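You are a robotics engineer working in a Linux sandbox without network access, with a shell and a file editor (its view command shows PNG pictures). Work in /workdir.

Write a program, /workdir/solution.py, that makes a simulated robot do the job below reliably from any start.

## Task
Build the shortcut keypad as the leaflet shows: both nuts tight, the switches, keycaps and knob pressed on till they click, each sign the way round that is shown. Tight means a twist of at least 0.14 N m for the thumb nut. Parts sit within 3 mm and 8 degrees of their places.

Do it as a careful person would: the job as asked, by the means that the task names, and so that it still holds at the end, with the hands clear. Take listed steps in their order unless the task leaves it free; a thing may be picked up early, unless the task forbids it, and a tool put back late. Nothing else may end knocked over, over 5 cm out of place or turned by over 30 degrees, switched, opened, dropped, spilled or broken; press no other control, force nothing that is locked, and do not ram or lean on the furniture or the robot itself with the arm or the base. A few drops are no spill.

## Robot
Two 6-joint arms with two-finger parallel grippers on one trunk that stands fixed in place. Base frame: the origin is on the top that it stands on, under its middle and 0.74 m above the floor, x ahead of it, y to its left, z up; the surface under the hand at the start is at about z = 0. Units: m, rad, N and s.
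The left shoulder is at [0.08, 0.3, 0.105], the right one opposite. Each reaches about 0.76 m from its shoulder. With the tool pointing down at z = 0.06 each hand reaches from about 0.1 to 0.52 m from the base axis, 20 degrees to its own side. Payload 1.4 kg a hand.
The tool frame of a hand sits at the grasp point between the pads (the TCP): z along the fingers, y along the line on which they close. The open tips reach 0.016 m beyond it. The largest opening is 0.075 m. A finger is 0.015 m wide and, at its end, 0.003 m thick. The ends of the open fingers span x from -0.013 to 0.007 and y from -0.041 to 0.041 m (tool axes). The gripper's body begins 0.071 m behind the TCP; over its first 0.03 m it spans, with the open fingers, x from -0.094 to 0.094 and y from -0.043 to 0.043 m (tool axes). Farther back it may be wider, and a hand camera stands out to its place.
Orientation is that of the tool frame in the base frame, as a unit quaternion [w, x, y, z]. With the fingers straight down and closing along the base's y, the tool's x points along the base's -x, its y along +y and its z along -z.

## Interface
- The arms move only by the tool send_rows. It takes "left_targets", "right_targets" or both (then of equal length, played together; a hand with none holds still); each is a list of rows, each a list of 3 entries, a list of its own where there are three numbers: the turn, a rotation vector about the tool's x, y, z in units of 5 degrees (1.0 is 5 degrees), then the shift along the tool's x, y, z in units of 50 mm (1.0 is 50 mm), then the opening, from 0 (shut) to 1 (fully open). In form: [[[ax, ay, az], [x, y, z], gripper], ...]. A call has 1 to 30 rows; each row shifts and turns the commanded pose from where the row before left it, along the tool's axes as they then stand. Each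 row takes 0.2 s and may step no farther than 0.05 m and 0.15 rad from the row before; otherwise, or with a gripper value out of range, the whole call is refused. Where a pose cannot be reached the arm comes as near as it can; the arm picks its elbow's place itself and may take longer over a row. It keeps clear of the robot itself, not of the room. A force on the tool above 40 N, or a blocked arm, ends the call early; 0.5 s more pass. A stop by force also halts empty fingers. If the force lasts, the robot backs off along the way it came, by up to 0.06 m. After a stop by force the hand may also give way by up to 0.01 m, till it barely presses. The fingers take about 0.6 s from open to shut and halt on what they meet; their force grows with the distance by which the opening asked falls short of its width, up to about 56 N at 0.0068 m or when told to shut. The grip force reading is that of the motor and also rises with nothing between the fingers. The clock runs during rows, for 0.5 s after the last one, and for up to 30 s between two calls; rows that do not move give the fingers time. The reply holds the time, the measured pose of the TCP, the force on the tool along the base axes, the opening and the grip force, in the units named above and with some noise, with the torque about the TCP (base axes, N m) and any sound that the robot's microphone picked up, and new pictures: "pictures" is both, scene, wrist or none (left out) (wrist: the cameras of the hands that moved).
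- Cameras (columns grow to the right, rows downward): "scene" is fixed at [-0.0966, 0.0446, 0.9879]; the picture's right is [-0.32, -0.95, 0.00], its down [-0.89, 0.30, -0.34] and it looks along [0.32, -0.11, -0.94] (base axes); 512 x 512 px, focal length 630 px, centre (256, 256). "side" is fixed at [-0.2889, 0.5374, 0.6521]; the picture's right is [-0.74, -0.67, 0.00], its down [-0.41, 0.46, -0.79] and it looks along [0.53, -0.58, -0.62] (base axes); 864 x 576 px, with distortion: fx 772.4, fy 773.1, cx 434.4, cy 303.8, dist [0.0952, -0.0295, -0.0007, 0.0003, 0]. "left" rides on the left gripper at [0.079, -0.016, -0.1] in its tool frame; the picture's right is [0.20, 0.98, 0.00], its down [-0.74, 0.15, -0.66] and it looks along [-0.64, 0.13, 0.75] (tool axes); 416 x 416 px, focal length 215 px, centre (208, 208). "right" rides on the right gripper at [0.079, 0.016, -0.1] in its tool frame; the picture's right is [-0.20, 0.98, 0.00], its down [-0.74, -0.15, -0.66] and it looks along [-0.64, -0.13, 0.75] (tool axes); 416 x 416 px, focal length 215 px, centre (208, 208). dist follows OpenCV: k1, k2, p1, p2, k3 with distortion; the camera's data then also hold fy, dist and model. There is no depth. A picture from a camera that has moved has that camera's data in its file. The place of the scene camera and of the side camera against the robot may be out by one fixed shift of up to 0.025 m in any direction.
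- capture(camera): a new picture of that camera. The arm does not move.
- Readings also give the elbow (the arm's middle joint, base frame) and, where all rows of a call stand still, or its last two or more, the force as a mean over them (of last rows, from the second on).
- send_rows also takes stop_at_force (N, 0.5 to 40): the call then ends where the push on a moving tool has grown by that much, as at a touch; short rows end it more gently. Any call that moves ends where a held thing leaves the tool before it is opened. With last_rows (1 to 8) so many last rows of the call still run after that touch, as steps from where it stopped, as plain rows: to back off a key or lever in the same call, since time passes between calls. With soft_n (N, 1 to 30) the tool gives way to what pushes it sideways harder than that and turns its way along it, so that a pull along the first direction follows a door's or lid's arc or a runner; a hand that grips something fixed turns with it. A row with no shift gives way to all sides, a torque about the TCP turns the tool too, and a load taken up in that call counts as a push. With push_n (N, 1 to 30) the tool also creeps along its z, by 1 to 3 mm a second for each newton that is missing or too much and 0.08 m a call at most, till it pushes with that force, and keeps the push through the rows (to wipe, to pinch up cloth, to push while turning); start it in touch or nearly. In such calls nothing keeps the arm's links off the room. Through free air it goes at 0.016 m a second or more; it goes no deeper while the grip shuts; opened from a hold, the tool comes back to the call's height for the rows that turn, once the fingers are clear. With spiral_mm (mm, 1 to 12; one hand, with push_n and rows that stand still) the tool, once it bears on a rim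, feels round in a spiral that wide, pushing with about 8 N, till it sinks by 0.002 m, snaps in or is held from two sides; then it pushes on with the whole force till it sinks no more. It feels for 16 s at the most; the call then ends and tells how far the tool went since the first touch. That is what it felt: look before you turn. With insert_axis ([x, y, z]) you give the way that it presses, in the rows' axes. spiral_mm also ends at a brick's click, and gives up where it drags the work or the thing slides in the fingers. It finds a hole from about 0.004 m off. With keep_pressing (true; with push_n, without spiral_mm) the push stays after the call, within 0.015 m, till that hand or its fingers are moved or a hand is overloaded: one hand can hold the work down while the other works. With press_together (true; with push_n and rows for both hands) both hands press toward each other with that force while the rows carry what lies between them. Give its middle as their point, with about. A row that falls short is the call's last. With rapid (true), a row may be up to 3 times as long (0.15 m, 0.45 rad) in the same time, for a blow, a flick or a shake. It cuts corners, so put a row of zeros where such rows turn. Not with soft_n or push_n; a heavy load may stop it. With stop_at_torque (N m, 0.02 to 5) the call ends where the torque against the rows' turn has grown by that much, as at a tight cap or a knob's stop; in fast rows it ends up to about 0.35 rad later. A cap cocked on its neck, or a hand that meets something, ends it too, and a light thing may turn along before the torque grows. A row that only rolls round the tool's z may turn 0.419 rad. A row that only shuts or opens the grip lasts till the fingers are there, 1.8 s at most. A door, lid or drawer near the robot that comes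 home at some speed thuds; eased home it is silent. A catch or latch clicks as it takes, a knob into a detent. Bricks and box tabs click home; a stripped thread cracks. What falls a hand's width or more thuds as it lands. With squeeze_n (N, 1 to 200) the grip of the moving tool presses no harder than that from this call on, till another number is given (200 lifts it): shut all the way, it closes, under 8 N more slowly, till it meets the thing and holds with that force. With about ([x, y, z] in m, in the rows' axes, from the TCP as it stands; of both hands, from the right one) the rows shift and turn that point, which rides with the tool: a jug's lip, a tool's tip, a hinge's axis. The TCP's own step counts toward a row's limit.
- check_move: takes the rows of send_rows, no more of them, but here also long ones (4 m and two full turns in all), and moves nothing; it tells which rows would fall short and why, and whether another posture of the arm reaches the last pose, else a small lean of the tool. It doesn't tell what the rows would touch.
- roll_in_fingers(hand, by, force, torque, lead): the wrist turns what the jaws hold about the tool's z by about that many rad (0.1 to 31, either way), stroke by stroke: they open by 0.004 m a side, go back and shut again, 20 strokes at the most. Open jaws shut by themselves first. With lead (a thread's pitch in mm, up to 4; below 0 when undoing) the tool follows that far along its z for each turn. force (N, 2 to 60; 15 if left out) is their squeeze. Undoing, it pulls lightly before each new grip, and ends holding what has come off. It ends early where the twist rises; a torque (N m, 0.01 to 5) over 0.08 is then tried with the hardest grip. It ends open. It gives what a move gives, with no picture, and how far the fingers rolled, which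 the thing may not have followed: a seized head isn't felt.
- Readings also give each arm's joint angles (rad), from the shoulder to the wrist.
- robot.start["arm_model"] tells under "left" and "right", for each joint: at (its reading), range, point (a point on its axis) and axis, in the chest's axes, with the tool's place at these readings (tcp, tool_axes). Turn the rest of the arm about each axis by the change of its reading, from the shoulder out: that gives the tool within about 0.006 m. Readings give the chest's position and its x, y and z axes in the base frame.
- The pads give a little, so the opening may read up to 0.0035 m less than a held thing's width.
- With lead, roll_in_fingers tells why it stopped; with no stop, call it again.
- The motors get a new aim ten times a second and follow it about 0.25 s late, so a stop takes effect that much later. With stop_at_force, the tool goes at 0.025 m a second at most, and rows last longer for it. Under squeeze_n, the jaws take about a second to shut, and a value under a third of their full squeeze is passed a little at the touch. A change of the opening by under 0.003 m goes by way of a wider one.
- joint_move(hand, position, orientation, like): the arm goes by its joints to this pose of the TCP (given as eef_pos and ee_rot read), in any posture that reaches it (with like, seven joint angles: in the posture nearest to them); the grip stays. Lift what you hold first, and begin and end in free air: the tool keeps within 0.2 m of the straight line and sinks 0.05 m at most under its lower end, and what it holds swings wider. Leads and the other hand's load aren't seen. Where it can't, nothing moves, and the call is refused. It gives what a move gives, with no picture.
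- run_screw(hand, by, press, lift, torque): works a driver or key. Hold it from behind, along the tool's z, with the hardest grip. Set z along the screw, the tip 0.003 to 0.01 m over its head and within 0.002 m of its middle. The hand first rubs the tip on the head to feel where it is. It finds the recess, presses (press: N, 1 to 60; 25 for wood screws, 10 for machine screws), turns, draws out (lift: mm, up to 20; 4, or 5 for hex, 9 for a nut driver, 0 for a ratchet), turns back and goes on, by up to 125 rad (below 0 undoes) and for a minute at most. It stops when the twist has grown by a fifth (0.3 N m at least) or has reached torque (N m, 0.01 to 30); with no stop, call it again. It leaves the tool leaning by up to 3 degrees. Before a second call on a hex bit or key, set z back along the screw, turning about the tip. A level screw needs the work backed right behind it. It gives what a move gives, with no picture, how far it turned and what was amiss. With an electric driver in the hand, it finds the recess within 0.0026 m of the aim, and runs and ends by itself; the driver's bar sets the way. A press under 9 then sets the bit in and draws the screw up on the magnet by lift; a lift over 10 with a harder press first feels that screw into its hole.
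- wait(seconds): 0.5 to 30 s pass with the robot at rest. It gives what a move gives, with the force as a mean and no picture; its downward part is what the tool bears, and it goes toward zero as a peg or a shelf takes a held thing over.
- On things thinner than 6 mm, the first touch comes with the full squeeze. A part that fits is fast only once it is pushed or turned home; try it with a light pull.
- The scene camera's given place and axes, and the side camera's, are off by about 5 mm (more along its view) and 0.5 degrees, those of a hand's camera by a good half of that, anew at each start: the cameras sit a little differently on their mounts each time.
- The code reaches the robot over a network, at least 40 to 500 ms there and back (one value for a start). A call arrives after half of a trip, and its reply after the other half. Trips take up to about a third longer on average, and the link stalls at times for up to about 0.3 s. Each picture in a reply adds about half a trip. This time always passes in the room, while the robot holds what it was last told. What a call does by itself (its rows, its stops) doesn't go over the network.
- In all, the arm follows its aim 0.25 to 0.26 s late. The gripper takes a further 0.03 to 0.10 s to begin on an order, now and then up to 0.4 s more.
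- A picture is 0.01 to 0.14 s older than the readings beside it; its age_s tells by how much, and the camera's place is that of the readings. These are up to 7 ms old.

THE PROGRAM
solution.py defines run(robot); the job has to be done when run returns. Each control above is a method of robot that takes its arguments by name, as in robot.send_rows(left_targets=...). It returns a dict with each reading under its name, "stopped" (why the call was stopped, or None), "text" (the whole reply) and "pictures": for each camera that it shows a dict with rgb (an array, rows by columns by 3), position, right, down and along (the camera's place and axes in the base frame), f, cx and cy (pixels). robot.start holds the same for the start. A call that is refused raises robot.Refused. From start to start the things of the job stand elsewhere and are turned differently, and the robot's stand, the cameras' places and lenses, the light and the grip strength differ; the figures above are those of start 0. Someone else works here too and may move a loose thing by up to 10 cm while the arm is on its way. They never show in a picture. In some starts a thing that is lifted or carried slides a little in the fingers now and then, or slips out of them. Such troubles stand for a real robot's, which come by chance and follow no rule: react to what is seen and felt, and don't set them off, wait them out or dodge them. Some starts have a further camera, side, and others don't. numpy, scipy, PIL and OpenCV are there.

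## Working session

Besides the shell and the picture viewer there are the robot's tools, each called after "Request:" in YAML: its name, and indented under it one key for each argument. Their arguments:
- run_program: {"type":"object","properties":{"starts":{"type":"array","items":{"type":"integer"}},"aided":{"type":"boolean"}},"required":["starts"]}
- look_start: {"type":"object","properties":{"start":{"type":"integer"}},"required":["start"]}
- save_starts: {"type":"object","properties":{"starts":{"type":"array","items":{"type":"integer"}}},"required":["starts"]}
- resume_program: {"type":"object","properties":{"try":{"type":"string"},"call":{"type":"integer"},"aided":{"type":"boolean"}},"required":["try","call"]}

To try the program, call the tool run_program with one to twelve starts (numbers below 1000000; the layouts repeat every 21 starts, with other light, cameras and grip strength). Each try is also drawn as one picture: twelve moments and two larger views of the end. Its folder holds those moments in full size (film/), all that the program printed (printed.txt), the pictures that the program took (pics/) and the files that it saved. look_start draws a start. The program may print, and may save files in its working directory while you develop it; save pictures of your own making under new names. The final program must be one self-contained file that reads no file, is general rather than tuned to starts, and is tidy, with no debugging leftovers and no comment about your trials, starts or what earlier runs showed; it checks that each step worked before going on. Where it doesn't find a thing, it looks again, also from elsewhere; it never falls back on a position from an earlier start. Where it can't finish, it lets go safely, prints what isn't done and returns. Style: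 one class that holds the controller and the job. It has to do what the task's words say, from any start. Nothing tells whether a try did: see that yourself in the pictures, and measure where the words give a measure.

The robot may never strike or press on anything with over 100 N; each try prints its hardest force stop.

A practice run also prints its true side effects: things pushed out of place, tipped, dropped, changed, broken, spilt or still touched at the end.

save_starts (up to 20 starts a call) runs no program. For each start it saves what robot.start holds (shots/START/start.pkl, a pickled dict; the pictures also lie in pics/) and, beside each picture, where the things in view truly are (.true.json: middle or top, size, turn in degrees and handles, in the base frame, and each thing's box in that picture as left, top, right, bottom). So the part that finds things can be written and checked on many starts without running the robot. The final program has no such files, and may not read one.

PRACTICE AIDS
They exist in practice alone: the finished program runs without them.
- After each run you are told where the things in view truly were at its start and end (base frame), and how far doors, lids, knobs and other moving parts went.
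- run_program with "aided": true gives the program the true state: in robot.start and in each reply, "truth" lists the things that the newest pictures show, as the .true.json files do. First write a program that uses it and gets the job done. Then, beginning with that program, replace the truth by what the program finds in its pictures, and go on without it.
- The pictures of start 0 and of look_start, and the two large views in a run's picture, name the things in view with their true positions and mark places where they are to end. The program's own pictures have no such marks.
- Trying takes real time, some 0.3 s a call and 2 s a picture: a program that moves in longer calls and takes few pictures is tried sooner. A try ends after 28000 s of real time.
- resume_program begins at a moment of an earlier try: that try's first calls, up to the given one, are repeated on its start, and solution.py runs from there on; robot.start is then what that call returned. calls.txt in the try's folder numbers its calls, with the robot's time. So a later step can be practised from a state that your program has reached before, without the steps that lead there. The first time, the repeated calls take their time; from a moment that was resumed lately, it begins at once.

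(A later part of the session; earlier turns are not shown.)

```bash
cd /workdir && cat src/40_find.py src/50_plan.py
```

```text
    # ------------------------------------------------------------------ finding the parts

    def chart(self, views, middle, half, pixel):
        """A map of the table round a point, with the direction of its edges as a doubled angle."""
        size = tuple(int(2 * extent / pixel) for extent in np.broadcast_to(half, 2))
        total, edges, weight = 0.0, 0.0, 1e-12
        for view in views:
            image, worth = self.flatten(view, level(*middle, 9 * MM), size, pixel)
            worth = cv2.erode(worth.astype(np.float32), np.ones((3, 3))) ** 4
            down, right = np.gradient(image, axis=(0, 1))
            field = ((down - 1j * right) ** 2).sum(2) / ((down ** 2 + right ** 2).sum(2) + 50)
            total, edges, weight = total + image * worth[..., None], edges + field * worth, weight + worth
        places = np.stack(np.meshgrid(*(pixel * (np.arange(n) - (n - 1) / 2) for n in size)), -1) + middle
        image, edges = (total / weight[..., None]).clip(0, 255).astype(np.uint8), edges / weight
        offsets = np.add.outer(1j * span(15 * MM, pixel), span(15 * MM, pixel))
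        ring = np.exp(-0.5 * ((abs(offsets) - 9.5 * MM) / (2.5 * MM)) ** 2 + 2j * np.angle(offsets))
        arcs = [ring * np.exp(6 * np.cos(np.angle(offsets) - angle * DEG)) for angle in range(0, 360, 45)]
        closed = np.sort([-correlate(edges, arc / abs(arc).sum()) for arc in arcs], 0)
        return Record(image=image, plain=cv2.medianBlur(image, 7), edges=edges, seen=weight > 1e-5, places=places,
                      pixel=pixel, spots=cv2.GaussianBlur(closed[:3].mean(0), (0, 0), 1))

    @staticmethod
    def peaks(response, chart, count):
        """The rows and columns of a map's highest peaks."""
        highest = maximum_filter(response, int(20 * MM / chart.pixel))
        rows, columns = np.nonzero((response == highest) & (response > 0) & chart.seen)
        best = np.argsort(-response[rows, columns])[:count]
        return rows[best], columns[best]

    def spot_small(self, thing, chart):
        """Rough poses where the map has the part's colour inside a small outline, and how closed that is."""
        response = chart.spots * likeness(chart.plain, thing.colour) * ~self.taken(chart.places, thing)
        best = self.peaks(response - 0.04, chart, 4)
        return zip(level(*chart.places[best].T), np.minimum(chart.spots[best] / 0.3, 1) ** 0.5)

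    def spot_long(self, thing, chart):
        """Rough poses where the map has the part's colour and edges that run like its outline."""
        kind, alike = thing.kind, likeness(chart.image, thing.colour) * chart.seen
        x, y = np.meshgrid(*[span(0.135, chart.pixel)] * 2)
        yaws, responses = np.arange(0, 360 if kind is BASE else 180, 3) * DEG, []
        for yaw in yaws:
            own = np.stack([x, y], -1) @ turn([0, 0, yaw])[:2, :2]
            past = abs(own - kind.middle[:2]) - kind.half[:2]
            outline = np.exp(-0.5 * (past.max(2) / (3 * MM)) ** 2 + 2j * yaw) * np.where(past.argmax(2), 1, -2)
            outside = (abs(own - kind.patch.middle[:2]) - kind.patch.half[:2]).max(2)
            body = (outside < 0) - 0.5 * ((outside > 0) & (outside < kind.patch.half[1] / 2))
            responses.append(correlate(chart.edges, outline / abs(outline).sum()).clip(0)
                             * correlate(alike, body / body.sum()).clip(0))
        best = self.peaks(np.max(responses, 0), chart, 3)
        return level(*chart.places[best].T, 5 * MM * (kind is not BASE), yaws[np.argmax(responses, 0)[best]])

    def taken(self, places, sought):
        """Which places on the table lie under other parts."""
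        under = np.zeros(places.shape[:-1], bool)
        for thing in self.things:
            if thing is not sought and thing.pose is not None:
                own = (places - thing.pose[:2, 3]) @ thing.pose[:2, :2]
                under |= (abs(own - thing.kind.middle[:2]) < thing.kind.half[:2] + 4 * MM).all(-1)
        return under

    def best_views(self, views, point, count):
        worths = np.array([self.flatten(view, level(*point), (5, 5), 4 * MM)[1].min() for view in views])
        return [views[i] for i in np.argsort(-worths)[:count] if worths[i] > 0.3 * worths.max()]

    def examine_small(self, thing, views, rough, closed=1.0):
        """Fits a small part near a rough pose; gives how sure that is, from 0 to 1, and the pose."""
        x, y, yaw = grid(span(6, 1.5), span(6, 1.5), np.arange(0, 360 / (thing.kind.turns or 360), 15))
        poses = level(rough[0, 3] + x * MM, rough[1, 3] + y * MM, rough[2, 3], yaw * DEG)
        fits = []
        for view in self.best_views(views, rough[:3, 3], 3):
            pose, score = self.search([view], thing.shape, poses, [2, 2, 0.5, 0.1, 0.1, 8])
            fits.append((score * self.coloured(thing, [view], pose), pose))
        if not fits:
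            return 0.0, rough
        return closed * np.mean(sorted(fit[0] for fit in fits)[-2:]), max(fits, key=lambda fit: fit[0])[1]

    def examine_long(self, thing, views, rough):
        """The same for a long part, which may lie raised or aslant."""
        views = [view for view in views if self.visible(view, thing.shape, rough)[1].sum() > 40]
        views = sorted(views, key=lambda view: norm(view.camera[:3, 3] - rough[:3, 3]))[:4]
        if not views:
            return 0.0, rough
        flat = thing.kind is BASE
        x, y, z, yaw = grid(span(8, 2), span(8 if flat else 4, 2), [0] if flat else [-5, 0, 5], span(2, 2))
        poses = rough @ level(x * MM, y * MM, z * MM, yaw * DEG)
        pose, score = self.search(views, thing.shape, poses, [3, 3, 1, 0.3, 0.3, 2] if flat else [3, 3, 4, 10, 3, 2], 1.3)
        return score * self.coloured(thing, views, pose), pose

    def coloured(self, thing, views, pose):
        """How well the pictures show a part's colour where the part would be."""
        length, width = (thing.kind.patch.half[:2] * 1.6 / MM).astype(int)
        plane = pose @ level(*thing.kind.patch.middle[:2], min(thing.kind.top, 9 * MM))
        patches = [self.flatten(view, plane, (length, width), MM) for view in views]
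        colours = np.vstack([image[worth > 0] for image, worth in patches])
        return np.percentile(likeness(colours, thing.colour), 70) if len(colours) > 20 else 0.0

    def find(self, thing, views, chart):
        """All that may be the part on a map, the surest first: how sure it is, and the pose."""
        if thing.kind.long:
            fits = [self.examine_long(thing, views, rough @ level(yaw=yaw))
                    for rough in self.spot_long(thing, chart) for yaw in (0, np.pi)[:1 + (thing.kind is BOARD)]]
        else:
            fits = [self.examine_small(thing, views, *spot) for spot in self.spot_small(thing, chart)]
        return sorted((fit for fit in fits if fit[0] > (0.33 if thing.kind.long else 0.2)), key=lambda fit: -fit[0])

    def find_parts(self):
        """Finds what it can in the survey, and what else stands on the table."""
        wide = self.chart(self.views, (0.26, 0.0), (0.32, 0.7), 3 * MM)
        for thing in (self.plate, self.board, self.base):
            fits = self.find(thing, self.views, wide)
            thing.pose = fits[0][1] if fits else None
            if not fits and not self.locate(thing):
                raise Stuck('the %s is nowhere to be seen' % thing.name)
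        near = self.chart(self.views, (0.24, self.plate.pose[1, 3]), (0.28, 0.39), 1.5 * MM)
        fits = [(*fit, thing) for thing in self.things[3:] for fit in self.find(thing, self.views, near)]
        for _, pose, thing in sorted(fits, key=lambda fit: -fit[0]):
            if thing.pose is None and not self.taken(pose[:2, 3], thing):
                thing.pose = pose
        self.find_fixtures(wide)

    def find_fixtures(self, chart):
        """Notes what to keep clear of: the robot's feet and mast, the leaflet, the next kit, and dark bars."""
        white, (x, y) = chart.image.min(2).astype(np.float32), self.plate.pose[:2, 3]
        feet = level(*grid(x + np.arange(30, 130, 2) * MM, y, 0, span(14, 1) * DEG))
        beyond, before = (cv2.remap(white, ((carry(feet, grid(side * MM, span(0.18, 0.005), 0).T)[..., :2]
                                             - chart.places[0, 0]) / chart.pixel).astype(np.float32), None,
                                    cv2.INTER_LINEAR) for side in (5, -5))
        foot = feet[np.median(beyond - before, 1).argmax()]
        self.fixtures = [(foot @ twist([0, 0, 0, 0, 0.5, 0]) @ level(0.05, 0, 0.15), [0.05, 0.27, 0.17], 0),
                         (level(0.36, y - 0.75), [0.16, 0.36, 0.06], 0), (level(0.36, y - 0.9), [0.16, 0.36, 0.11], 0),
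                         ]
        views = [view for view in self.views if self.visible(view, MAST, np.eye(4))[1].sum() > 25]
        mast = self.search(views, MAST, level(*grid(span(21, 3), span(21, 3)) * MM), [3, 3, 1, 0.1, 0.1, 0.1], 1.3)[0]
        self.fixtures += [(mast, [0, 0, height], radius) for height, radius in ((0.05, 0.051), (0.1, 0.036), (0.4, 0.025))]
        for arm in self.arms:
            foot = twist(arm.errors[2]) @ level(*arm.points[0, :2])
            self.fixtures += [(foot, [0.033, 0.1, 0.003], 0), (foot, [0, 0, 0.14], 0.04)]
        grey = cv2.cvtColor(chart.image, cv2.COLOR_RGB2GRAY)
        under = maximum_filter(self.taken(chart.places, None), 3)
        self.clutter = cKDTree(chart.places[(grey < 0.72 * cv2.medianBlur(grey, 15)) & chart.seen & ~under])

    def locate(self, thing):
        """Looks for a part again: first round where it was, then all over the table."""
        rounds = [(self.views, (0.26, 0.0), (0.32, 0.7))]
        if thing.pose is not None:
            middle = thing.pose[:2, 3]
            nearest = sorted(self.views, key=lambda view: norm(view.camera[:2, 3] + 0.06 * view.camera[:2, 2] - middle))
            rounds.insert(0, (nearest[:5], middle, 0.14 + thing.kind.half[0]))
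        for earlier, middle, half in rounds:
            views = [self.travel(view.arm, view.joints, look=True) for view in self.views if view in earlier]
            fits = self.find(thing, views, self.chart(views, middle, half, (3 if thing.kind.long else 1.5) * MM))
            if fits:
                thing.pose = fits[0][1]
                return True
        thing.pose = None
        return False

    def confirm(self, thing, view):
        """Finds a part in a close picture, near where it was; of its equal poses, keeps the nearest."""
        examine = self.examine_long if thing.kind.long else self.examine_small
        sure, pose = examine(thing, [view], thing.pose)
        self.note('confirm', thing.name, sure, (pose - thing.pose)[:3, 3] / MM, view, thing.shape, pose)
        if sure < (0.26 if thing.kind.long else 0.18):
            return False
        step = 2 * np.pi / (thing.kind.turns or 1000)
        thing.pose = pose @ level(yaw=step * round(wrap(heading(thing.pose) - heading(pose)) / step))
        return True

    # ------------------------------------------------------------------ planning

    @staticmethod
    def hand_points(gap):
        """Points on the fingers, the four corners of each tip first, and on the gripper's body."""
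        heights = np.array([15.2, 8, 0, -8, -17, -32, -48, -68]) * MM
        sections = np.transpose([np.interp(-heights, -FINGER_SECTIONS[:, 0], column) for column in FINGER_SECTIONS.T])
        fingers = [[x, side * (gap / 2 + y), z] for z, low, high, thick in sections
                   for x in (low, high) for y in (0, thick) for side in (-1, 1)]
        return np.vstack([fingers, grid(span(0.09, 0.03), span(0.04, 0.02), [-0.071, -0.1]).T])

    @staticmethod
    def outside(past):
        """The distance from a box of points that lie so far past each of its sides; negative inside."""
        return norm(past.clip(0), axis=-1) + past.max(-1).clip(None, 0)

    def crowding(self, points, ignored=None, margin=6 * MM):
        """By how many mm sets of points come too near to things, summed over the things."""
        boxes = [(thing.pose @ level(*thing.kind.middle), thing.kind.half, 0) for thing in self.things
                 if thing is not ignored and thing.pose is not None]
        low = points[..., 2] < 0.02
        nearest = np.ones(low.shape)
        nearest[low] = np.hypot(self.clutter.query(points[low][:, :2], distance_upper_bound=margin)[0],
                                (points[low][:, 2] - 0.01).clip(0))
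        total = 0.5 * (margin - nearest.min(-1)).clip(0)
        for pose, half, radius in boxes + self.fixtures:
            near = (abs(points - pose[:3, 3]) < abs(pose[:3, :3]) @ half + radius + margin).all(-1)
            past, distance = abs(carry(inv(pose), points[near])) - half, np.ones(near.shape)
            past = np.c_[self.outside(past[:, :2]) - radius, past[:, 2]]
            distance[near] = self.outside(past)
            total = total + (margin - distance.min(-1)).clip(0)
        return total / MM

    def allowed(self, arm, path):
        """How many of these joint aims in a row the robot would reach."""
        text = self.robot.check_move(**{arm.name + '_targets': self.rows(arm, path)})['text']
        short = re.search(r'fall short\W+rows? (\d+)', text)
        return len(path) if 'every row is in reach' in text else int(short.group(1)) - 1 if short else 0

    def hub(self, arm, joints):
        """Joints of an upright hand at an easy distance from its shoulder, turned like these."""
        return np.r_[np.clip(joints[0], -1.0, 1.0), PARK[1:5], joints[5]]

    def make_way(self, arm):
        """Parks the other arm."""
        if self.busy not in (None, arm):
            self.travel(self.busy, PARK)

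    def travel(self, arm, joints, **options):
        """Goes up, across and down again, by way of an easy distance from the shoulder if things are in the way."""
        self.make_way(arm)
        self.busy = None if joints is PARK else arm
        start, end = (self.above(arm, pose, max(CRUISE - pose[2, 3], 0))[0]
                      for pose in self.tool(arm, np.array([arm.link, joints])))
        points = self.hand_points(max(arm.gap, arm.opening * FULL_GAP))
        if arm.load:
            kind = arm.load.kind
            points = np.vstack([points, carry(arm.hold, grid(*map(span, kind.half, kind.half)).T + kind.middle)])
        first, last = self.hub(arm, start), self.hub(arm, end)
        ways = [[start, *middle, end] for middle in ([], [first], [last], [first, last])]
        sweeps = [np.vstack([np.linspace(a, b, 9) for a, b in zip(way, way[1:])]) for way in ways]
        costs = [self.crowding(carry(self.tool(arm, sweep), points), arm.load, 0.015).max() + len(way)
                 for way, sweep in zip(ways, sweeps)]
        way = next((ways[i] for i in np.argsort(costs) if self.allowed(arm, sweeps[i]) == len(sweeps[i])), ways[-1])
        stops = [stop for stop, before in zip(way, [arm.link] + way) if abs(stop - before).max() > 0.02]
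        return self.send(arm, self.route(arm, [stop for stop in stops if abs(stop - joints).max() > 0.02] + [joints]), **options)

    def grasps(self, kind):
        """Ways to hold a part: the tool's poses in the part's frame, before and after the grip has set the part
        straight between the pads, and how awkward each is."""
        if kind is PLATE:
            yaw, pitch, roll, along = grid([0, 180], span(30, 15), span(18, 6), [0, -20, 20])
        else:
            yaw, pitch, roll, along = grid(np.arange(0, 360, 90 if kind.turns else 15), span(45, 15), span(24, 12), 0)
        shift = kind.handle - (along + 20 * (kind is PLATE)) * MM * np.cos(yaw * DEG)
        poses = []
        for tipped in (roll, roll * (kind is PLATE)):
            lean = frame(turn(np.outer(pitch, [0, DEG, 0])) @ turn(np.outer(tipped, [DEG, 0, 0])), [0, 0, 0])
            spin = level(yaw=yaw * DEG) @ DOWN @ lean @ level(-PAD, 0, 4 * MM - TIP)
            tips = carry(spin, self.hand_points(kind.width)[:8])[..., 2].reshape(-1, 4, 2).min(1)
            poses.append(level(shift, 0, kind.tips - (tips.max(1) if kind is PLATE else tips.min(1))) @ spin)
        blind = (kind is BOARD) * (yaw != 180)
        return *poses, (abs(pitch) / 15) ** 1.3 + abs(roll) / 4 + abs(along) / 15 + blind

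    def effort(self, arm, thing, tools, opening):
        """What speaks against these poses of the tool; infinite where they are out of reach."""
        joints, reached = self.solve(arm, tools, 0.05)
        effort, joints, tools = np.full(reached.shape, np.inf), joints[reached], tools[reached]
        if reached.any():
            room = np.minimum(joints - arm.limits[:, 0], arm.limits[:, 1] - joints).min(-1)
            crowded = self.crowding(carry(tools, self.hand_points(thing.kind.width + opening)), thing)
            cramped = (0.2 - norm(tools[:, :2, 3] - arm.points[0, :2], axis=-1)).clip(0) * 20
            effort[reached] = 0.6 * crowded + 4 * (0.2 - room).clip(0) + cramped + 0.2 * abs(joints[:, 0])
        return effort

    def targets(self, thing):
        """The equally good poses of a part on the keypad."""
        turns = thing.kind.turns or 12
        return self.base.pose @ level(thing.x, 0, thing.kind.seat, np.arange(turns) * 2 * np.pi / turns)

    def free_spots(self, thing):
        """Poses on the open table where a part can be put down to take a new grip."""
        places = level(*grid(np.arange(0.14, 0.4, 0.02), span(0.4, 0.02)))
        extent = max(thing.kind.half[0], 0.02)
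        ring = np.vstack([circle(2 * extent, 0.005, count=12), circle(extent, 0.005, count=6), [[0, 0, 0.005]]])
        costs = self.crowding(carry(places, ring), thing, 0.025) + 40 * norm(places[:, :2, 3] - [0.28, 0], axis=1)
        chosen = []
        for place in places[np.argsort(costs)]:
            if len(chosen) < 3 and all(norm(place - other) > 0.07 for other in chosen):
                chosen.append(place)
        return np.vstack([place @ level(yaw=np.arange(0, 360, 45) * DEG) for place in chosen])

    def plan(self, thing):
        """Chooses the arm, the grip and where to bring a part: to the keypad, or first to a free spot."""
        before, after, awkward = self.grasps(thing.kind)
        plain = np.flatnonzero(awkward < {BOARD: 2.1, PLATE: 7}.get(thing.kind, 0.1))
        targets, direct, picks, places, verdicts = self.targets(thing), [], [], [], {}
        for arm in self.arms:
            tools = targets[:, None] @ after[plain]
            placing = self.effort(arm, thing, tools, 6 * MM)
            if thing.kind in (SWITCH, CAP):
                placing += 9 * abs(tools[..., :3, 1] @ self.base.pose[:3, 0])
            picking = self.effort(arm, thing, thing.pose @ before, OPENING) + awkward
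            swings = abs(wrap(heading(targets) - heading(thing.pose))) * (0.7 if thing.kind.long else 0.1)
            direct += [(picking[i] + costs.min(), arm, i, targets[costs.argmin()], True)
                       for i, costs in zip(plain, placing.T + swings)]
            picks.append(picking)
            places.append(placing.min(0) + awkward[plain])

        def staged():
            spots = self.free_spots(thing)
            onward = np.min([self.effort(arm, thing, spots[:, None] @ after[plain], OPENING) + placing
                             for arm, placing in zip(self.arms, places)], (0, 2))
            for arm, picking in zip(self.arms, picks):
                best = np.argsort(picking)[:40]
                staging = self.effort(arm, thing, spots @ after[best, None], 6 * MM) + onward
                yield from ((picking[i] + 4 + costs.min(), arm, i, spots[costs.argmin()], False)
                            for i, costs in zip(best, staging))

        for limit, more in ((4 + np.min(picks) + np.min(places), list), (np.inf, staged)):
            for cost, arm, i, goal, final in sorted([*direct, *more()], key=lambda option: option[0]):
                tools = thing.pose @ before[i], goal @ after[i]
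                if cost < limit and all(self.in_reach(arm, tool, verdicts) for tool in tools):
                    self.note('plan', thing.name, arm.name, final, cost, awkward[i], len(verdicts), goal[:2, 3] / MM)
                    return Record(arm=arm, grasp=before[i], hold=inv(after[i]), goal=goal, final=final)
        raise Stuck('no hand can reach the %s' % thing.name)

    def in_reach(self, arm, tool, verdicts):
        """Asks the robot whether it would come down to a pose, and a little past it, without meeting itself."""
        key = arm.name, tool.tobytes()
        if key not in verdicts:
            self.make_way(arm)
            hover = backed(tool, HOVER)
            poses = [at_height(hover, max(CRUISE, hover[2, 3])), hover, backed(tool, HOVER / 2),
                     *(level(*np.array([[0, 0, -12], [4, 0, 0], [0, 4, 0], [-4, 0, 0], [0, -4, 0]]).T * MM) @ tool)]
            joints, reached = self.above(arm, np.array(poses))
            hub = self.hub(arm, joints[0])
            path = np.vstack([np.linspace(arm.aim, hub, 4)[1:], np.linspace(hub, joints[0], 5)[1:-1], joints])
            verdicts[key] = reached.all() and self.allowed(arm, path) == len(path)
        return verdicts[key]
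```

```bash
cd /workdir && cat src/60_handle.py src/70_job.py; cat dv.py ed.py lv.sh mk.sh rp.py vf.py t22.py
```

```text
    # ------------------------------------------------------------------ watching the keypad and the hand

    def keypad_shape(self, eye, floor):
        """The edges of the keypad, as far as it is built, that lie above a height and can be seen from a point."""
        shapes = []
        for thing in self.things:
            if thing.slot is not None:
                shape = thing.shape.reshape(-1, 4, 3) @ thing.slot[:3, :3].T
                shape[:, 0] += thing.slot[:3, 3]
                points, shown = carry(self.base.pose, shape[:, 0]), shape[:, 0, 2] > floor
                for other in self.things:
                    if other is not thing and other.pose is not None:
                        box = inv(other.pose @ level(*other.kind.middle))
                        start, way = carry(box, points), (eye - points) @ box[:3, :3].T
                        near, far = np.sort([(side * other.kind.half - start) / way for side in (-1, 1)], 0)
                        shown &= near.max(1).clip(0) > far.min(1)
                shapes.append(shape[shown].reshape(-1, 12))
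        return np.vstack(shapes)

    def place_keypad(self, pose):
        for thing in self.things:
            if thing.slot is not None:
                thing.pose = pose @ thing.slot

    def watch_keypad(self, view, reach=0, spread=(2, 2, 2, 0.6, 0.6, 1)):
        """Fits the keypad's topmost layer to a picture, from up to so many mm off; gives whether it is there."""
        floor = max(thing.kind.seat for thing in self.things[:3] if thing.slot is not None)
        shape = self.keypad_shape(view.camera[:3, 3], floor + MM)
        x, y, z, yaw = grid(span(reach, 1.5), span(reach, 1.5), span(reach / 2, 3), span(reach / 4, 1.5))
        poses = (levelled(self.base.pose) if reach else self.base.pose) @ level(x * MM, y * MM, z * MM, yaw * DEG)
        pose, score = self.search([view], shape, poses, spread, 1.2)
        self.note('keypad', score, untwist(inv(self.base.pose) @ pose) / np.repeat([MM, DEG], 3), view, shape, pose)
        if score > 0.22:
            self.place_keypad(pose)
        return score > 0.22

    def visit_keypad(self, arm, tool):
        """Goes to a pose over the keypad, given in the keypad's frame, and measures the keypad from there."""
        for _ in range(3):
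            view = self.travel(arm, self.above(arm, self.base.pose @ tool)[0], look=True)
            if arm.load:
                self.watch_load(view, 3)
            if self.watch_keypad(view, 7.5):
                return view
            whole = Record(**{**vars(self.base), 'shape': self.keypad_shape(self.base.pose[:3, 3] + [0, 0, 0.3], 0)})
            if not self.locate(whole):
                break
            self.place_keypad(whole.pose)
        raise Stuck('the keypad is nowhere to be seen')

    def measure_studs(self, arm, tool):
        """Measures the keypad with an empty hand: from its middle, where both studs show, and from a pose where
        a long part will hide them."""
        arm.opening = 1.0
        middle = frame(tool[:3, :3], [*tool[:2, 0] * 0.02, tool[2, 3] + 0.01])
        views = [self.visit_keypad(arm, middle), self.move(arm, self.base.pose @ tool, look=True)]
        floor = 14 * MM if self.board.slot is None else BOARD.seat + MM
        shape = self.keypad_shape(views[0].camera[:3, 3], floor)
        pose = self.track(views, shape, levelled(self.base.pose), [3, 3, 3, 0.6, 0.6, 1], (2, 2, 1.5, 1.5))
        self.note('studs', untwist(inv(self.base.pose) @ pose) / np.repeat([MM, DEG], 3), views[0], shape, pose)
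        self.place_keypad(self.track(views[1:], shape, pose, [1, 1, 0.2, 0.1, 0.1, 0.1], (1.5, 1.5)))
        self.note('studs', untwist(inv(pose) @ self.base.pose) / np.repeat([MM, DEG], 3), views[1], shape, self.base.pose)

    def watch_load(self, view, reach=0, spread=None):
        """Fits the held part to a picture.  The spread is along and about the part's own axes, turned so that
        the pads lie along y."""
        arm = view.arm
        thing, pose = arm.load, view.tool @ arm.hold
        spread = spread or ([2, 1, 3, 3, 3, 2] if thing.kind.long else [0.4, 0.3, 2, 1, 3, 1])
        across = level(yaw=heading(inv(arm.hold)))
        shape = (thing.shape.reshape(-1, 4, 3) @ across[:3, :3]).reshape(-1, 12)
        z, pitch = grid(span(reach, 1), span(2 * reach, 2))
        poses = pose @ across @ twist(np.outer(z, [0, 0, MM, 0, 0, 0]) + np.outer(pitch * thing.kind.long, [0, 0, 0, 0, DEG, 0]))
        fitted, score = self.search([view], shape, poses, spread)
        self.note('load', score, untwist(inv(pose @ across) @ fitted) / np.repeat([MM, DEG], 3), view, shape, fitted)
        thing.pose = fitted @ inv(across)
        arm.hold = inv(view.tool) @ thing.pose
        return score

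    # ------------------------------------------------------------------ handling

    def push(self, arm):
        """The force with which the tool pushes down, from how far the joints trail their aims."""
        return -np.linalg.solve(self.jacobian(arm, arm.motor).T, STIFFNESS * (arm.aim - arm.motor))[2]

    def touch_table(self, arm, tool, depth):
        """Lowers the open fingers from a pose onto the table, expected so far below; gives the table's height."""
        for beyond in (0, 6 * MM):
            self.press(arm, level(0, 0, -depth - beyond) @ tool, 6)
            if self.push(arm) > 3:
                break
        lowest = carry(self.tool(arm), self.hand_points(arm.gap)[:8])[:, 2].min()
        self.note('table', lowest / MM, self.push(arm))
        return lowest + GIVE * self.push(arm)

    def pick(self, thing, plan):
        """Looks at a part from close by and grips it.  Gives False if it has to be planned anew."""
        arm, kind, planned = plan.arm, thing.kind, thing.pose
        arm.opening = (kind.width + OPENING) / FULL_GAP
        view = self.travel(arm, self.above(arm, backed(planned @ plan.grasp, HOVER))[0], look=True)
        if not self.confirm(thing, view):
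            self.locate(thing)
            return False
        if abs(wrap(heading(thing.pose) - heading(planned))) > 20 * DEG or not self.in_reach(arm, thing.pose @ plan.grasp, {}):
            return False
        clear = backed(thing.pose @ plan.grasp, min(kind.top - kind.tips + 6 * MM, 15 * MM))
        self.move(arm, clear)
        self.trim(arm, np.eye(4), clear, 1.5 * MM, 0)
        if not kind.long:
            table = self.touch_table(arm, thing.pose @ plan.grasp, kind.tips)
            eye = view.camera[:3, 3]
            thing.pose[:3, 3] += (eye - thing.pose[:3, 3]) * (table - thing.pose[2, 3]) / (eye[2] - thing.pose[2, 3])
        self.move(arm, thing.pose @ plan.grasp, pace=0.3, free=False)
        self.trim(arm, np.eye(4), thing.pose @ plan.grasp, 0.8 * MM, kind.half[0])
        view = self.send(arm, [arm.motor], free=False, look=True)
        spread = [2, 2, 2, 2, 2, 1] if kind.long else [2, 2, 0.3, 0.1, 0.1, 3]
        pose, score = self.search([view], thing.shape, thing.pose @ level(*grid(span(3, 1), span(3, 1)) * MM), spread)
        self.note('before', score, untwist(inv(thing.pose) @ pose) / np.repeat([MM, DEG], 3), view, thing.shape, pose)
        self.grip(arm, 0, squeeze_n=25)
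        self.note('gap', arm.gap / MM)
        if abs(arm.gap - kind.width + MM) > 2.5 * MM:
            self.release(arm)
            raise Mishap('the fingers missed the %s' % thing.name)
        arm.load, arm.hold = thing, self.settled(inv(view.tool) @ pose, plan.hold, kind)
        self.move(arm, backed(view.tool, HOVER), pace=0.5)
        return True

    @staticmethod
    def settled(found, planned, kind):
        """Where a part comes to lie in the hand when the pads have centred it and set it straight."""
        handle = level(kind.handle, 0, kind.tips + 4 * MM) if kind is not PLATE else level(inv(planned)[0, 3])
        shift = (found @ handle - planned @ handle)[:3, 3] * [1, 0, 1]
        return frame(np.eye(3), shift) @ planned

    def release(self, arm, room=10 * MM):
        """Takes the push off and opens the fingers."""
        arm.load, arm.opening = None, (arm.gap + room) / FULL_GAP
        self.send(arm, [arm.motor], free=False)

    def withdraw(self, arm):
        self.move(arm, backed(self.tool(arm), 25 * MM), pace=0.4)

    def set_down(self, thing, goal, arm):
        """Puts the held part on the table."""
        tool = goal @ inv(arm.hold)
        self.travel(arm, self.above(arm, tool, 15 * MM)[0])
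        self.press(arm, tool, 6)
        self.move(arm, self.tool(arm), free=False)
        thing.pose = at_height(levelled(self.tool(arm) @ arm.hold), 0)
        self.release(arm)
        self.withdraw(arm)

    def align(self, arm, slot, height):
        """Trims and looks by turns, till the held part would sink onto a pose on the keypad."""
        kind = arm.load.kind
        lever = kind.half[0] * bool(kind.turns)
        for _ in range(3):
            self.trim(arm, arm.hold, self.base.pose @ at_height(slot, height), 0.3 * MM, lever, sinking=True)
            if kind.long:
                break
            before = self.base.pose @ slot
            view = self.send(arm, [arm.aim], look=True)
            arm.load.pose = view.tool @ arm.hold
            self.watch_keypad(view)
            if norm((self.base.pose @ slot - before)[:2, 3]) < 0.3 * MM:
                break

    def lower(self, arm, slot):
        """Lowers the held part in steps, for as long as it follows; gives whether it has gone in."""
        kind = arm.load.kind
        end = kind.seat + kind.latch
        for count, height in enumerate(np.linspace(kind.entry, end, round((kind.entry - end) / (6 * MM)) + 1)[1:]):
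            if count:
                self.press(arm, self.base.pose @ at_height(now, height) @ inv(arm.hold), 1)
            else:
                self.sink(arm, arm.hold, (self.base.pose @ at_height(slot, height - MM))[2, 3])
            now = inv(self.base.pose) @ self.tool(arm) @ arm.hold
            self.note('sunk', height / MM, untwist(inv(at_height(slot, height)) @ now) / np.repeat([MM, DEG], 3), self.push(arm), self.sounds)
            if now[2, 3] > height + 2.7 * MM:
                return False
        return True

    def mount(self, thing, slot, arm):
        """Brings the held part over its place and lowers it, a little aside each time, till it goes in."""
        kind = thing.kind
        clear = kind.entry + (9 if kind.long else 5) * MM
        first = at_height(slot, 0.052) @ inv(arm.hold)
        if kind.long:
            self.watch_load(self.travel(arm, self.above(arm, self.base.pose @ first)[0], look=True), 3)
        else:
            self.visit_keypad(arm, first)
        for x, y in HOPS:
            aim = slot @ level(x * MM, y * MM)
            self.move(arm, self.base.pose @ at_height(aim, clear) @ inv(arm.hold))
            self.align(arm, aim, kind.entry)
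            if self.lower(arm, aim):
                break
            now = inv(self.base.pose) @ self.tool(arm) @ arm.hold
            view = self.move(arm, self.base.pose @ at_height(now, clear) @ inv(arm.hold), look=True, pace=0.3)
            self.watch_load(view, 3)
            if kind is not BOARD:
                self.watch_keypad(view, spread=[1, 1, 0.1, 0.05, 0.05, 0.3])
        else:
            raise Mishap('the %s does not go in' % thing.name)
        now = inv(self.base.pose) @ self.tool(arm) @ arm.hold
        self.press(arm, self.base.pose @ at_height(now, kind.seat) @ inv(arm.hold), kind.force)
        now = inv(self.base.pose) @ self.tool(arm) @ arm.hold
        self.note('pressed', untwist(inv(slot) @ now) / np.repeat([MM, DEG], 3), self.push(arm), self.sounds)
        self.move(arm, self.tool(arm), free=False)
        now = inv(self.base.pose) @ self.tool(arm) @ arm.hold
        self.note('eased', untwist(inv(slot) @ now) / np.repeat([MM, DEG], 3), self.push(arm), self.sounds)
        self.release(arm)
        thing.slot, thing.pose = slot, self.base.pose @ slot
        self.withdraw(arm)

    # ------------------------------------------------------------------ the nuts

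    def stroke_poses(self, nut, height, yaws):
        return self.base.pose @ level(nut.x, 0, height + TIP, yaws) @ DOWN @ level(-PAD)

    def stroke_range(self, nut):
        """The arm with the longest run of turns, clockwise from above, in which it can work on a nut."""
        yaws, options = -np.arange(72) * 5 * DEG, []
        tools = self.stroke_poses(nut, 0.028, yaws)
        for arm in self.arms:
            joints, efforts = self.solve(arm, tools)[0], self.effort(arm, nut, tools, OPENING)
            for count, start in itertools.product((35, 28, 21, 14), range(0, 72, 2)):
                window = (start + np.arange(count)) % 72
                if abs(np.diff(joints[window, 5])).max() < 1:
                    cost = efforts[window].max() + 150 / count + (arm is not self.busy)
                    options.append((cost, arm, joints[window[::3]], yaws[start] + yaws[:count]))
        for cost, arm, path, window in sorted(options, key=lambda option: option[0]):
            self.make_way(arm)
            path = np.vstack([np.linspace(arm.aim, self.hub(arm, path[0]), 4)[1:], path])
            if cost < np.inf and self.allowed(arm, path) == len(path):
                self.note('window', arm.name, len(window), cost)
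                return arm, window
        raise Stuck('no hand can turn the %s' % nut.name)

    def sweep(self, arm, nut, height, yaws, **options):
        """Turns the hand about a nut."""
        joints = self.solve(arm, self.stroke_poses(nut, height, yaws))[0]
        ahead = np.tanh(np.gradient(joints, axis=0) / 0.01) * (SLIDE + BACKLASH)
        self.send(arm, joints + ahead, **options)

    def tighten(self, nut):
        """Runs a nut down its stud stroke by stroke, then draws it tight."""
        (arm, yaws), height, turned = self.stroke_range(nut), 0.032, 0
        arm.opening = wide = (NUT.width + 12 * MM) / FULL_GAP
        rows, now = len(yaws) // 5 + 1, yaws.mean()
        self.visit_keypad(arm, inv(self.base.pose) @ self.stroke_poses(nut, 0.055, now))
        self.move(arm, self.stroke_poses(nut, 0.047, now))
        self.trim(arm, np.eye(4), self.stroke_poses(nut, 0.047, now), 1.5 * MM, 0)
        self.move(arm, self.stroke_poses(nut, height, now))
        while turned < 20 * np.pi:
            arm.opening = wide
            self.sweep(arm, nut, height, np.linspace(now, yaws[0], int(abs(now - yaws[0]) / (23 * DEG)) + 2), rapid=True)
            self.grip(arm, 0, squeeze_n=10)
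            gap = arm.gap
            self.sweep(arm, nut, height, np.linspace(yaws[0], yaws[-1], rows + 1)[1:], rapid=True, free=False, stop_at_torque=0.1)
            now = yaws.mean() + wrap(heading(inv(self.base.pose) @ self.tool(arm) @ DOWN) - yaws.mean())
            turned += yaws[0] - now
            height = max(0.032 - turned / (2 * np.pi) * 0.5 * MM, 0.029)
            stopped = self.reply['stopped']
            self.note('stroke', turned / DEG, gap / MM, (inv(self.stroke_poses(nut, height, now)) @ self.tool(arm))[:3, 3] / MM, self.reply[arm.name + '_ft_torque'][2] * 100, stopped)
            self.release(arm, 12 * MM)
            if stopped:
                middle = yaws.mean() + 25 * DEG
                self.sweep(arm, nut, height, np.linspace(now, middle, int(abs(now - middle) / (23 * DEG)) + 2), rapid=True)
                self.grip(arm, 0, squeeze_n=30)
                self.sweep(arm, nut, height - 5 * MM, np.linspace(middle, middle - 45 * DEG, 20), free=False, stop_at_torque=0.17)
                now = yaws.mean() + wrap(heading(inv(self.base.pose) @ self.tool(arm) @ DOWN) - yaws.mean())
                stopped = self.reply['stopped']
                self.note('draw', (middle - now) / DEG, self.reply[arm.name + '_ft_torque'][2] * 100, stopped)
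                self.release(arm, 12 * MM)
                if stopped:
                    nut.slot = at_height(nut.slot, 25 * MM)
                    return self.withdraw(arm)
        raise Stuck('the %s does not get tight' % nut.name)

    # ------------------------------------------------------------------ the job

    def fit(self, thing):
        """Brings one part from the table to its place."""
        for _ in range(8):
            if thing.pose is None and not self.locate(thing):
                raise Stuck('the %s is nowhere to be seen' % thing.name)
            plan = self.plan(thing)
            slot = inv(self.base.pose) @ plan.goal
            if plan.final and thing.kind.long:
                self.measure_studs(plan.arm, at_height(slot, 0.052) @ inv(plan.hold))
            if not self.pick(thing, plan):
                continue
            if not plan.final:
                self.set_down(thing, plan.goal, plan.arm)
                continue
            self.mount(thing, slot, plan.arm)
            if thing.kind is NUT:
                self.tighten(thing)
            return
        raise Stuck('the %s could not be fitted' % thing.name)

    def build(self):
        if not self.views:
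            self.survey()
            self.calibrate()
            self.find_parts()
        for thing in self.things:
            if thing.slot is None:
                self.note('checkpoint', thing.name)
                self.fit(thing)
        if self.busy:
            self.travel(self.busy, PARK)
import os
for k in('OMP_NUM_THREADS','OPENBLAS_NUM_THREADS'): os.environ[k]='1'
import sys,pickle,glob,time; sys.path.insert(0,'/workdir')
from kp import *
import kp
cv2.setNumThreads(1)
np.set_printoptions(suppress=True,linewidth=220,precision=1)
class Tap:
    """logs every call"""
    def __init__(s,r): s.r=r;s.start=r.start;s.Refused=r.Refused;s.log=[('start',{},r.start)]
    def __getattr__(s,n):
        def f(**k):
            r=getattr(s.r,n)(**k);s.log.append((n,k,r));return r
        return f
def pack(v): return Record(**{**vars(v),'image':v.image.astype(np.uint8)})
def save(b,name='state.pkl',**extra):
    d={k:v for k,v in vars(b).items() if k not in('robot','reply','views')};d['views']=[pack(v) for v in b.views];d.update(extra);pickle.dump(d,open(name,'wb'))
def restore(run,name='state.pkl',cls=None):
    b=object.__new__(cls or KeypadBuilder);vars(b).update(pickle.load(open((glob.glob('/workdir/runs/'+run)+glob.glob('/workdir/st/'+run))[0]+'/'+name,'rb')))
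    for v in b.views+getattr(b,'close',[]): v.image=v.image.astype(np.float32)
    return b
KINDS=dict(base=BASE,board=BOARD,plate=PLATE,nut=NUT,switch=SWITCH,keycap=CAP,knob=KNOB)
def rekind(b):
    for t,n in zip(b.things,leaflet()): t.kind,t.shape,t.colour=n.kind,n.shape,n.colour
    return b
def fmt(x):
    if isinstance(x,np.ndarray): return '['+' '.join('%.1f'%v for v in x.ravel())+']'
    if isinstance(x,(float,np.floating)): return '%.2f'%x if abs(x)<1 else '%.1f'%x
    return str(x)
class Dev(KeypadBuilder):
    """logs notes to log.txt, fits to fits.pkl, checkpoints to cp_N.pkl"""
    calls0=0;stop=None
    def calls(s): return s.calls0+len(s.robot.log)-1
    def note(s,*w):
        if w[0]=='checkpoint':
            pickle.dump({**{k:v for k,v in vars(s).items() if k not in('robot','reply','views','fits')},'views':[Record(**{**vars(v),'image':None,'free':None}) for v in s.views],'calls0':s.calls()},open('cp_%s.pkl'%w[1].replace(' ','_'),'wb'))
            if not s.calls0 and w[1]=='board': save(s)
        k=[i for i,x in enumerate(w) if hasattr(x,'camera')]
        if k:
            v=w[k[0]];s.fits=getattr(s,'fits',[]);w,rest=w[:k[0]]+('#%d'%len(s.fits),),w[k[0]+1:]
            s.fits.append((w[0],s.calls(),Record(**{**vars(pack(v)),'arm':Record(name=v.arm.name,lens=v.arm.lens)}),*[np.array(x,np.float32) for x in rest],s.reply.get('truth')))
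        open('log.txt','a').write('%d %.0fs '%(s.calls(),s.reply['clock'])+' '.join(map(fmt,w))+'\n')
        if w[0]=='checkpoint' and w[1]==s.stop: raise KeyboardInterrupt
def session(robot,cls=Dev,resume=None,stop=None,job=None):
    import traceback
    r=Tap(robot)
    if resume:
        b=object.__new__(cls);vars(b).update(pickle.load(open(glob.glob('/workdir/runs/'+resume[0])[0]+'/cp_%s.pkl'%resume[1],'rb')));rekind(b);b.robot=r;b.reply=robot.start
    else: b=cls(r)
    b.stop=stop
    try: (job or cls.build)(b)
    except KeyboardInterrupt: pass
    except Exception as e: open('log.txt','a').write(traceback.format_exc());print('EXC',repr(e)[:200])
    finally:
        pickle.dump(getattr(b,'fits',[]),open('fits.pkl','wb'));pickle.dump([(n,k,{a:c for a,c in x.items() if a!='pictures'}) for n,k,x in r.log],open('log.pkl','wb'));print('cpu %.0f'%time.process_time())
def sub(f,a,b):
    f='/workdir/src/'+f;s=open(f).read(); assert s.count(a)==1,(f,s.count(a),a); open(f,'w').write(s.replace(a,b))
def method(f,name,new):
    """replace a method (with its decorator) by new text"""
    import re
    f='/workdir/src/'+f;s=open(f).read();m=re.search(r'(    @staticmethod\n)?    def %s\(.*?\n(?=\n    (def |@|# ---)|\n\ndef |\Z)'%name,s,re.S);assert m,name
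    open(f,'w').write(s[:m.start()]+(new.strip('\n')+'\n' if new else '')+s[m.end()+(not new):])
#!/bin/sh
# lv.sh run [grep -v pattern]
for r in runs/$1; do echo "== $r"; grep -v -E "trim|^ |${2:-xxx}" $r/log.txt | sed 's/-0\.0/0/g; s/ 0\.0\b/ 0/g' | cut -c1-130; done
#!/bin/sh
cd /workdir; cat src/*.py > kp.py; python3 -m pyflakes kp.py 2>/dev/null; python3 -c "import kp"
# replay the arm bookkeeping of a run: rp.py run cp lo hi
from dv import *
def load(run,cp):
    b=object.__new__(KeypadBuilder);vars(b).update(pickle.load(open(glob.glob('runs/'+run)[0]+'/cp_%s.pkl'%cp,'rb')));return rekind(b)
if __name__=='__main__':
  b=load(sys.argv[1],sys.argv[2]);L=pickle.load(open(glob.glob('runs/'+sys.argv[1])[0]+'/log.pkl','rb'));prev=None
  for i in range(int(sys.argv[3]),int(sys.argv[4])):
    n,k,r=L[i]
    if n!='send_rows': continue
    a=b.arms['right_targets' in k];b.reply=r;q=b.read_joints(a);rows=k[a.name+'_targets']
    if prev is not None:
        P=b.chain(a,prev)[0];Q=P
        for w,t,g in rows: Q=Q@twist(np.r_[np.array(t)*.05,np.array(w)*5*DEG])
        d=untwist(inv(P)@Q);d=np.r_[P[:3,:3]@d[:3],P[:3,:3]@d[3:]]
        print(i,len(rows),'daim',fmt(np.linalg.solve(b.jacobian(a,prev),d)*1e3),'dq',fmt((q-prev)*1e3),'F',r[a.name+'_wrist_force'])
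    prev=q
# vf.py run idxs cols zoom [half] : overlays of logged fits
from dv import *
from mont import mont
b=object.__new__(KeypadBuilder)
def ov(f,z=2,half=None,dots=True):
    name,call,v,sh,P=f[:5];px,seen=b.visible(v,sh,P);im=v.image
    if half: c=px.mean(0).round();o=c-half;im=cv2.getRectSubPix(im,(2*half+1,2*half+1),tuple(map(float,c)))
    else: o=np.zeros(2);im=im[:300]
    im=cv2.resize(im,None,fx=z,fy=z,interpolation=cv2.INTER_LANCZOS4);im=(255*(im/255.)**.8).astype(np.uint8)
    if dots:
      for u in px[seen]: cv2.circle(im,tuple(((u-o+.5)*z).astype(int).tolist()),1,(255,0,255),-1)
    cv2.putText(im,'%s %d'%(name,call),(3,14),0,.5,(255,255,0),1);return im[...,::-1]
def fits(run): return pickle.load(open(glob.glob('runs/'+run)[0]+'/fits.pkl','rb'))
if __name__=='__main__':
    ims=[]
    for item in sys.argv[1].split('+'):
        run,idx=item.split(':');F=fits(run);ims+=[ov(F[i],float(sys.argv[3]),int(sys.argv[4]) if len(sys.argv)>4 else None) for i in map(int,idx.split(','))]
    mont(ims,int(sys.argv[2]),'view/a.png')
# plan all layouts from truth with the check_move oracle
from dv import *
import truth
def plans(robot,layouts):
  o=restore('x_63','found.pkl')
  for s in layouts:
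    b=Dev(Tap(robot));notes=[];b.note=lambda *w:notes.append(w);b.make_way=lambda a:0;b.T=truth.things(s)
    if s==layouts[0]:
        for a in b.arms: b.glide(a,PARK)
        arms=b.arms
    b.arms=arms
    for i,th in enumerate(b.things):
        t=tru_(b,th)[i==4];th.pose=level(*t['centre'][:2],0.01 if i in(1,2) else 0,t['yaw']*DEG)@level(0,.007*(i==0))
    y=b.plate.pose[1,3];foot=level(b.plate.pose[0,3]+.1,y)
    b.fixtures=[(foot@twist([0,0,0,0,.5,0])@level(.05,0,.15),[.05,.27,.17],0)]+[(np.eye(4),[0,0,h],r) for h,r in((.05,.051),(.1,.036),(.4,.025))]
    for a in b.arms: f=level(*a.points[0,:2]);b.fixtures+=[(f,[.033,.1,.003],0),(f,[0,0,.14],.04)]
    b.clutter=cKDTree([[9,9]]);out=''
    for th in b.things[1:]:
        try:
            p=b.plan(th);n=notes[-1];tool=th.pose@p.grasp;c=b.crowding(carry(tool,b.hand_points(th.kind.width+OPENING)),th,0)
            if n[4]>7.6 or n[6]>12 or c>0: out+=' [%s %s%s c%.0f aw%.1f n%d pen%.1f]'%(th.name[:4]+th.name[-3:],n[2][0],'' if n[3] else '*',n[4],n[5],n[6],c)
        except Stuck: out+=' [%s STUCK %s]'%(th.name,fmt(th.pose[:2,3]*1e3))
        th.slot=inv(b.base.pose)@b.targets(th)[0];th.pose=b.targets(th)[0]
        if th.kind is NUT:
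            try: b.stroke_range(th);out+=' w%d'%notes[-1][2]
            except Stuck: out+=' NOWINDOW'
    open('log.txt','a').write('%d %s\n'%(s,out))
def tru_(b,th):
    k=th.name.split();key={'base':'keypad base','board':'circuit','plate':'switch plate','nut':'thumb nut','knob':'knurled'}.get(k[-1],k[0]+' key')
    return [t for t in b.T if t['name'].startswith(key)]
```

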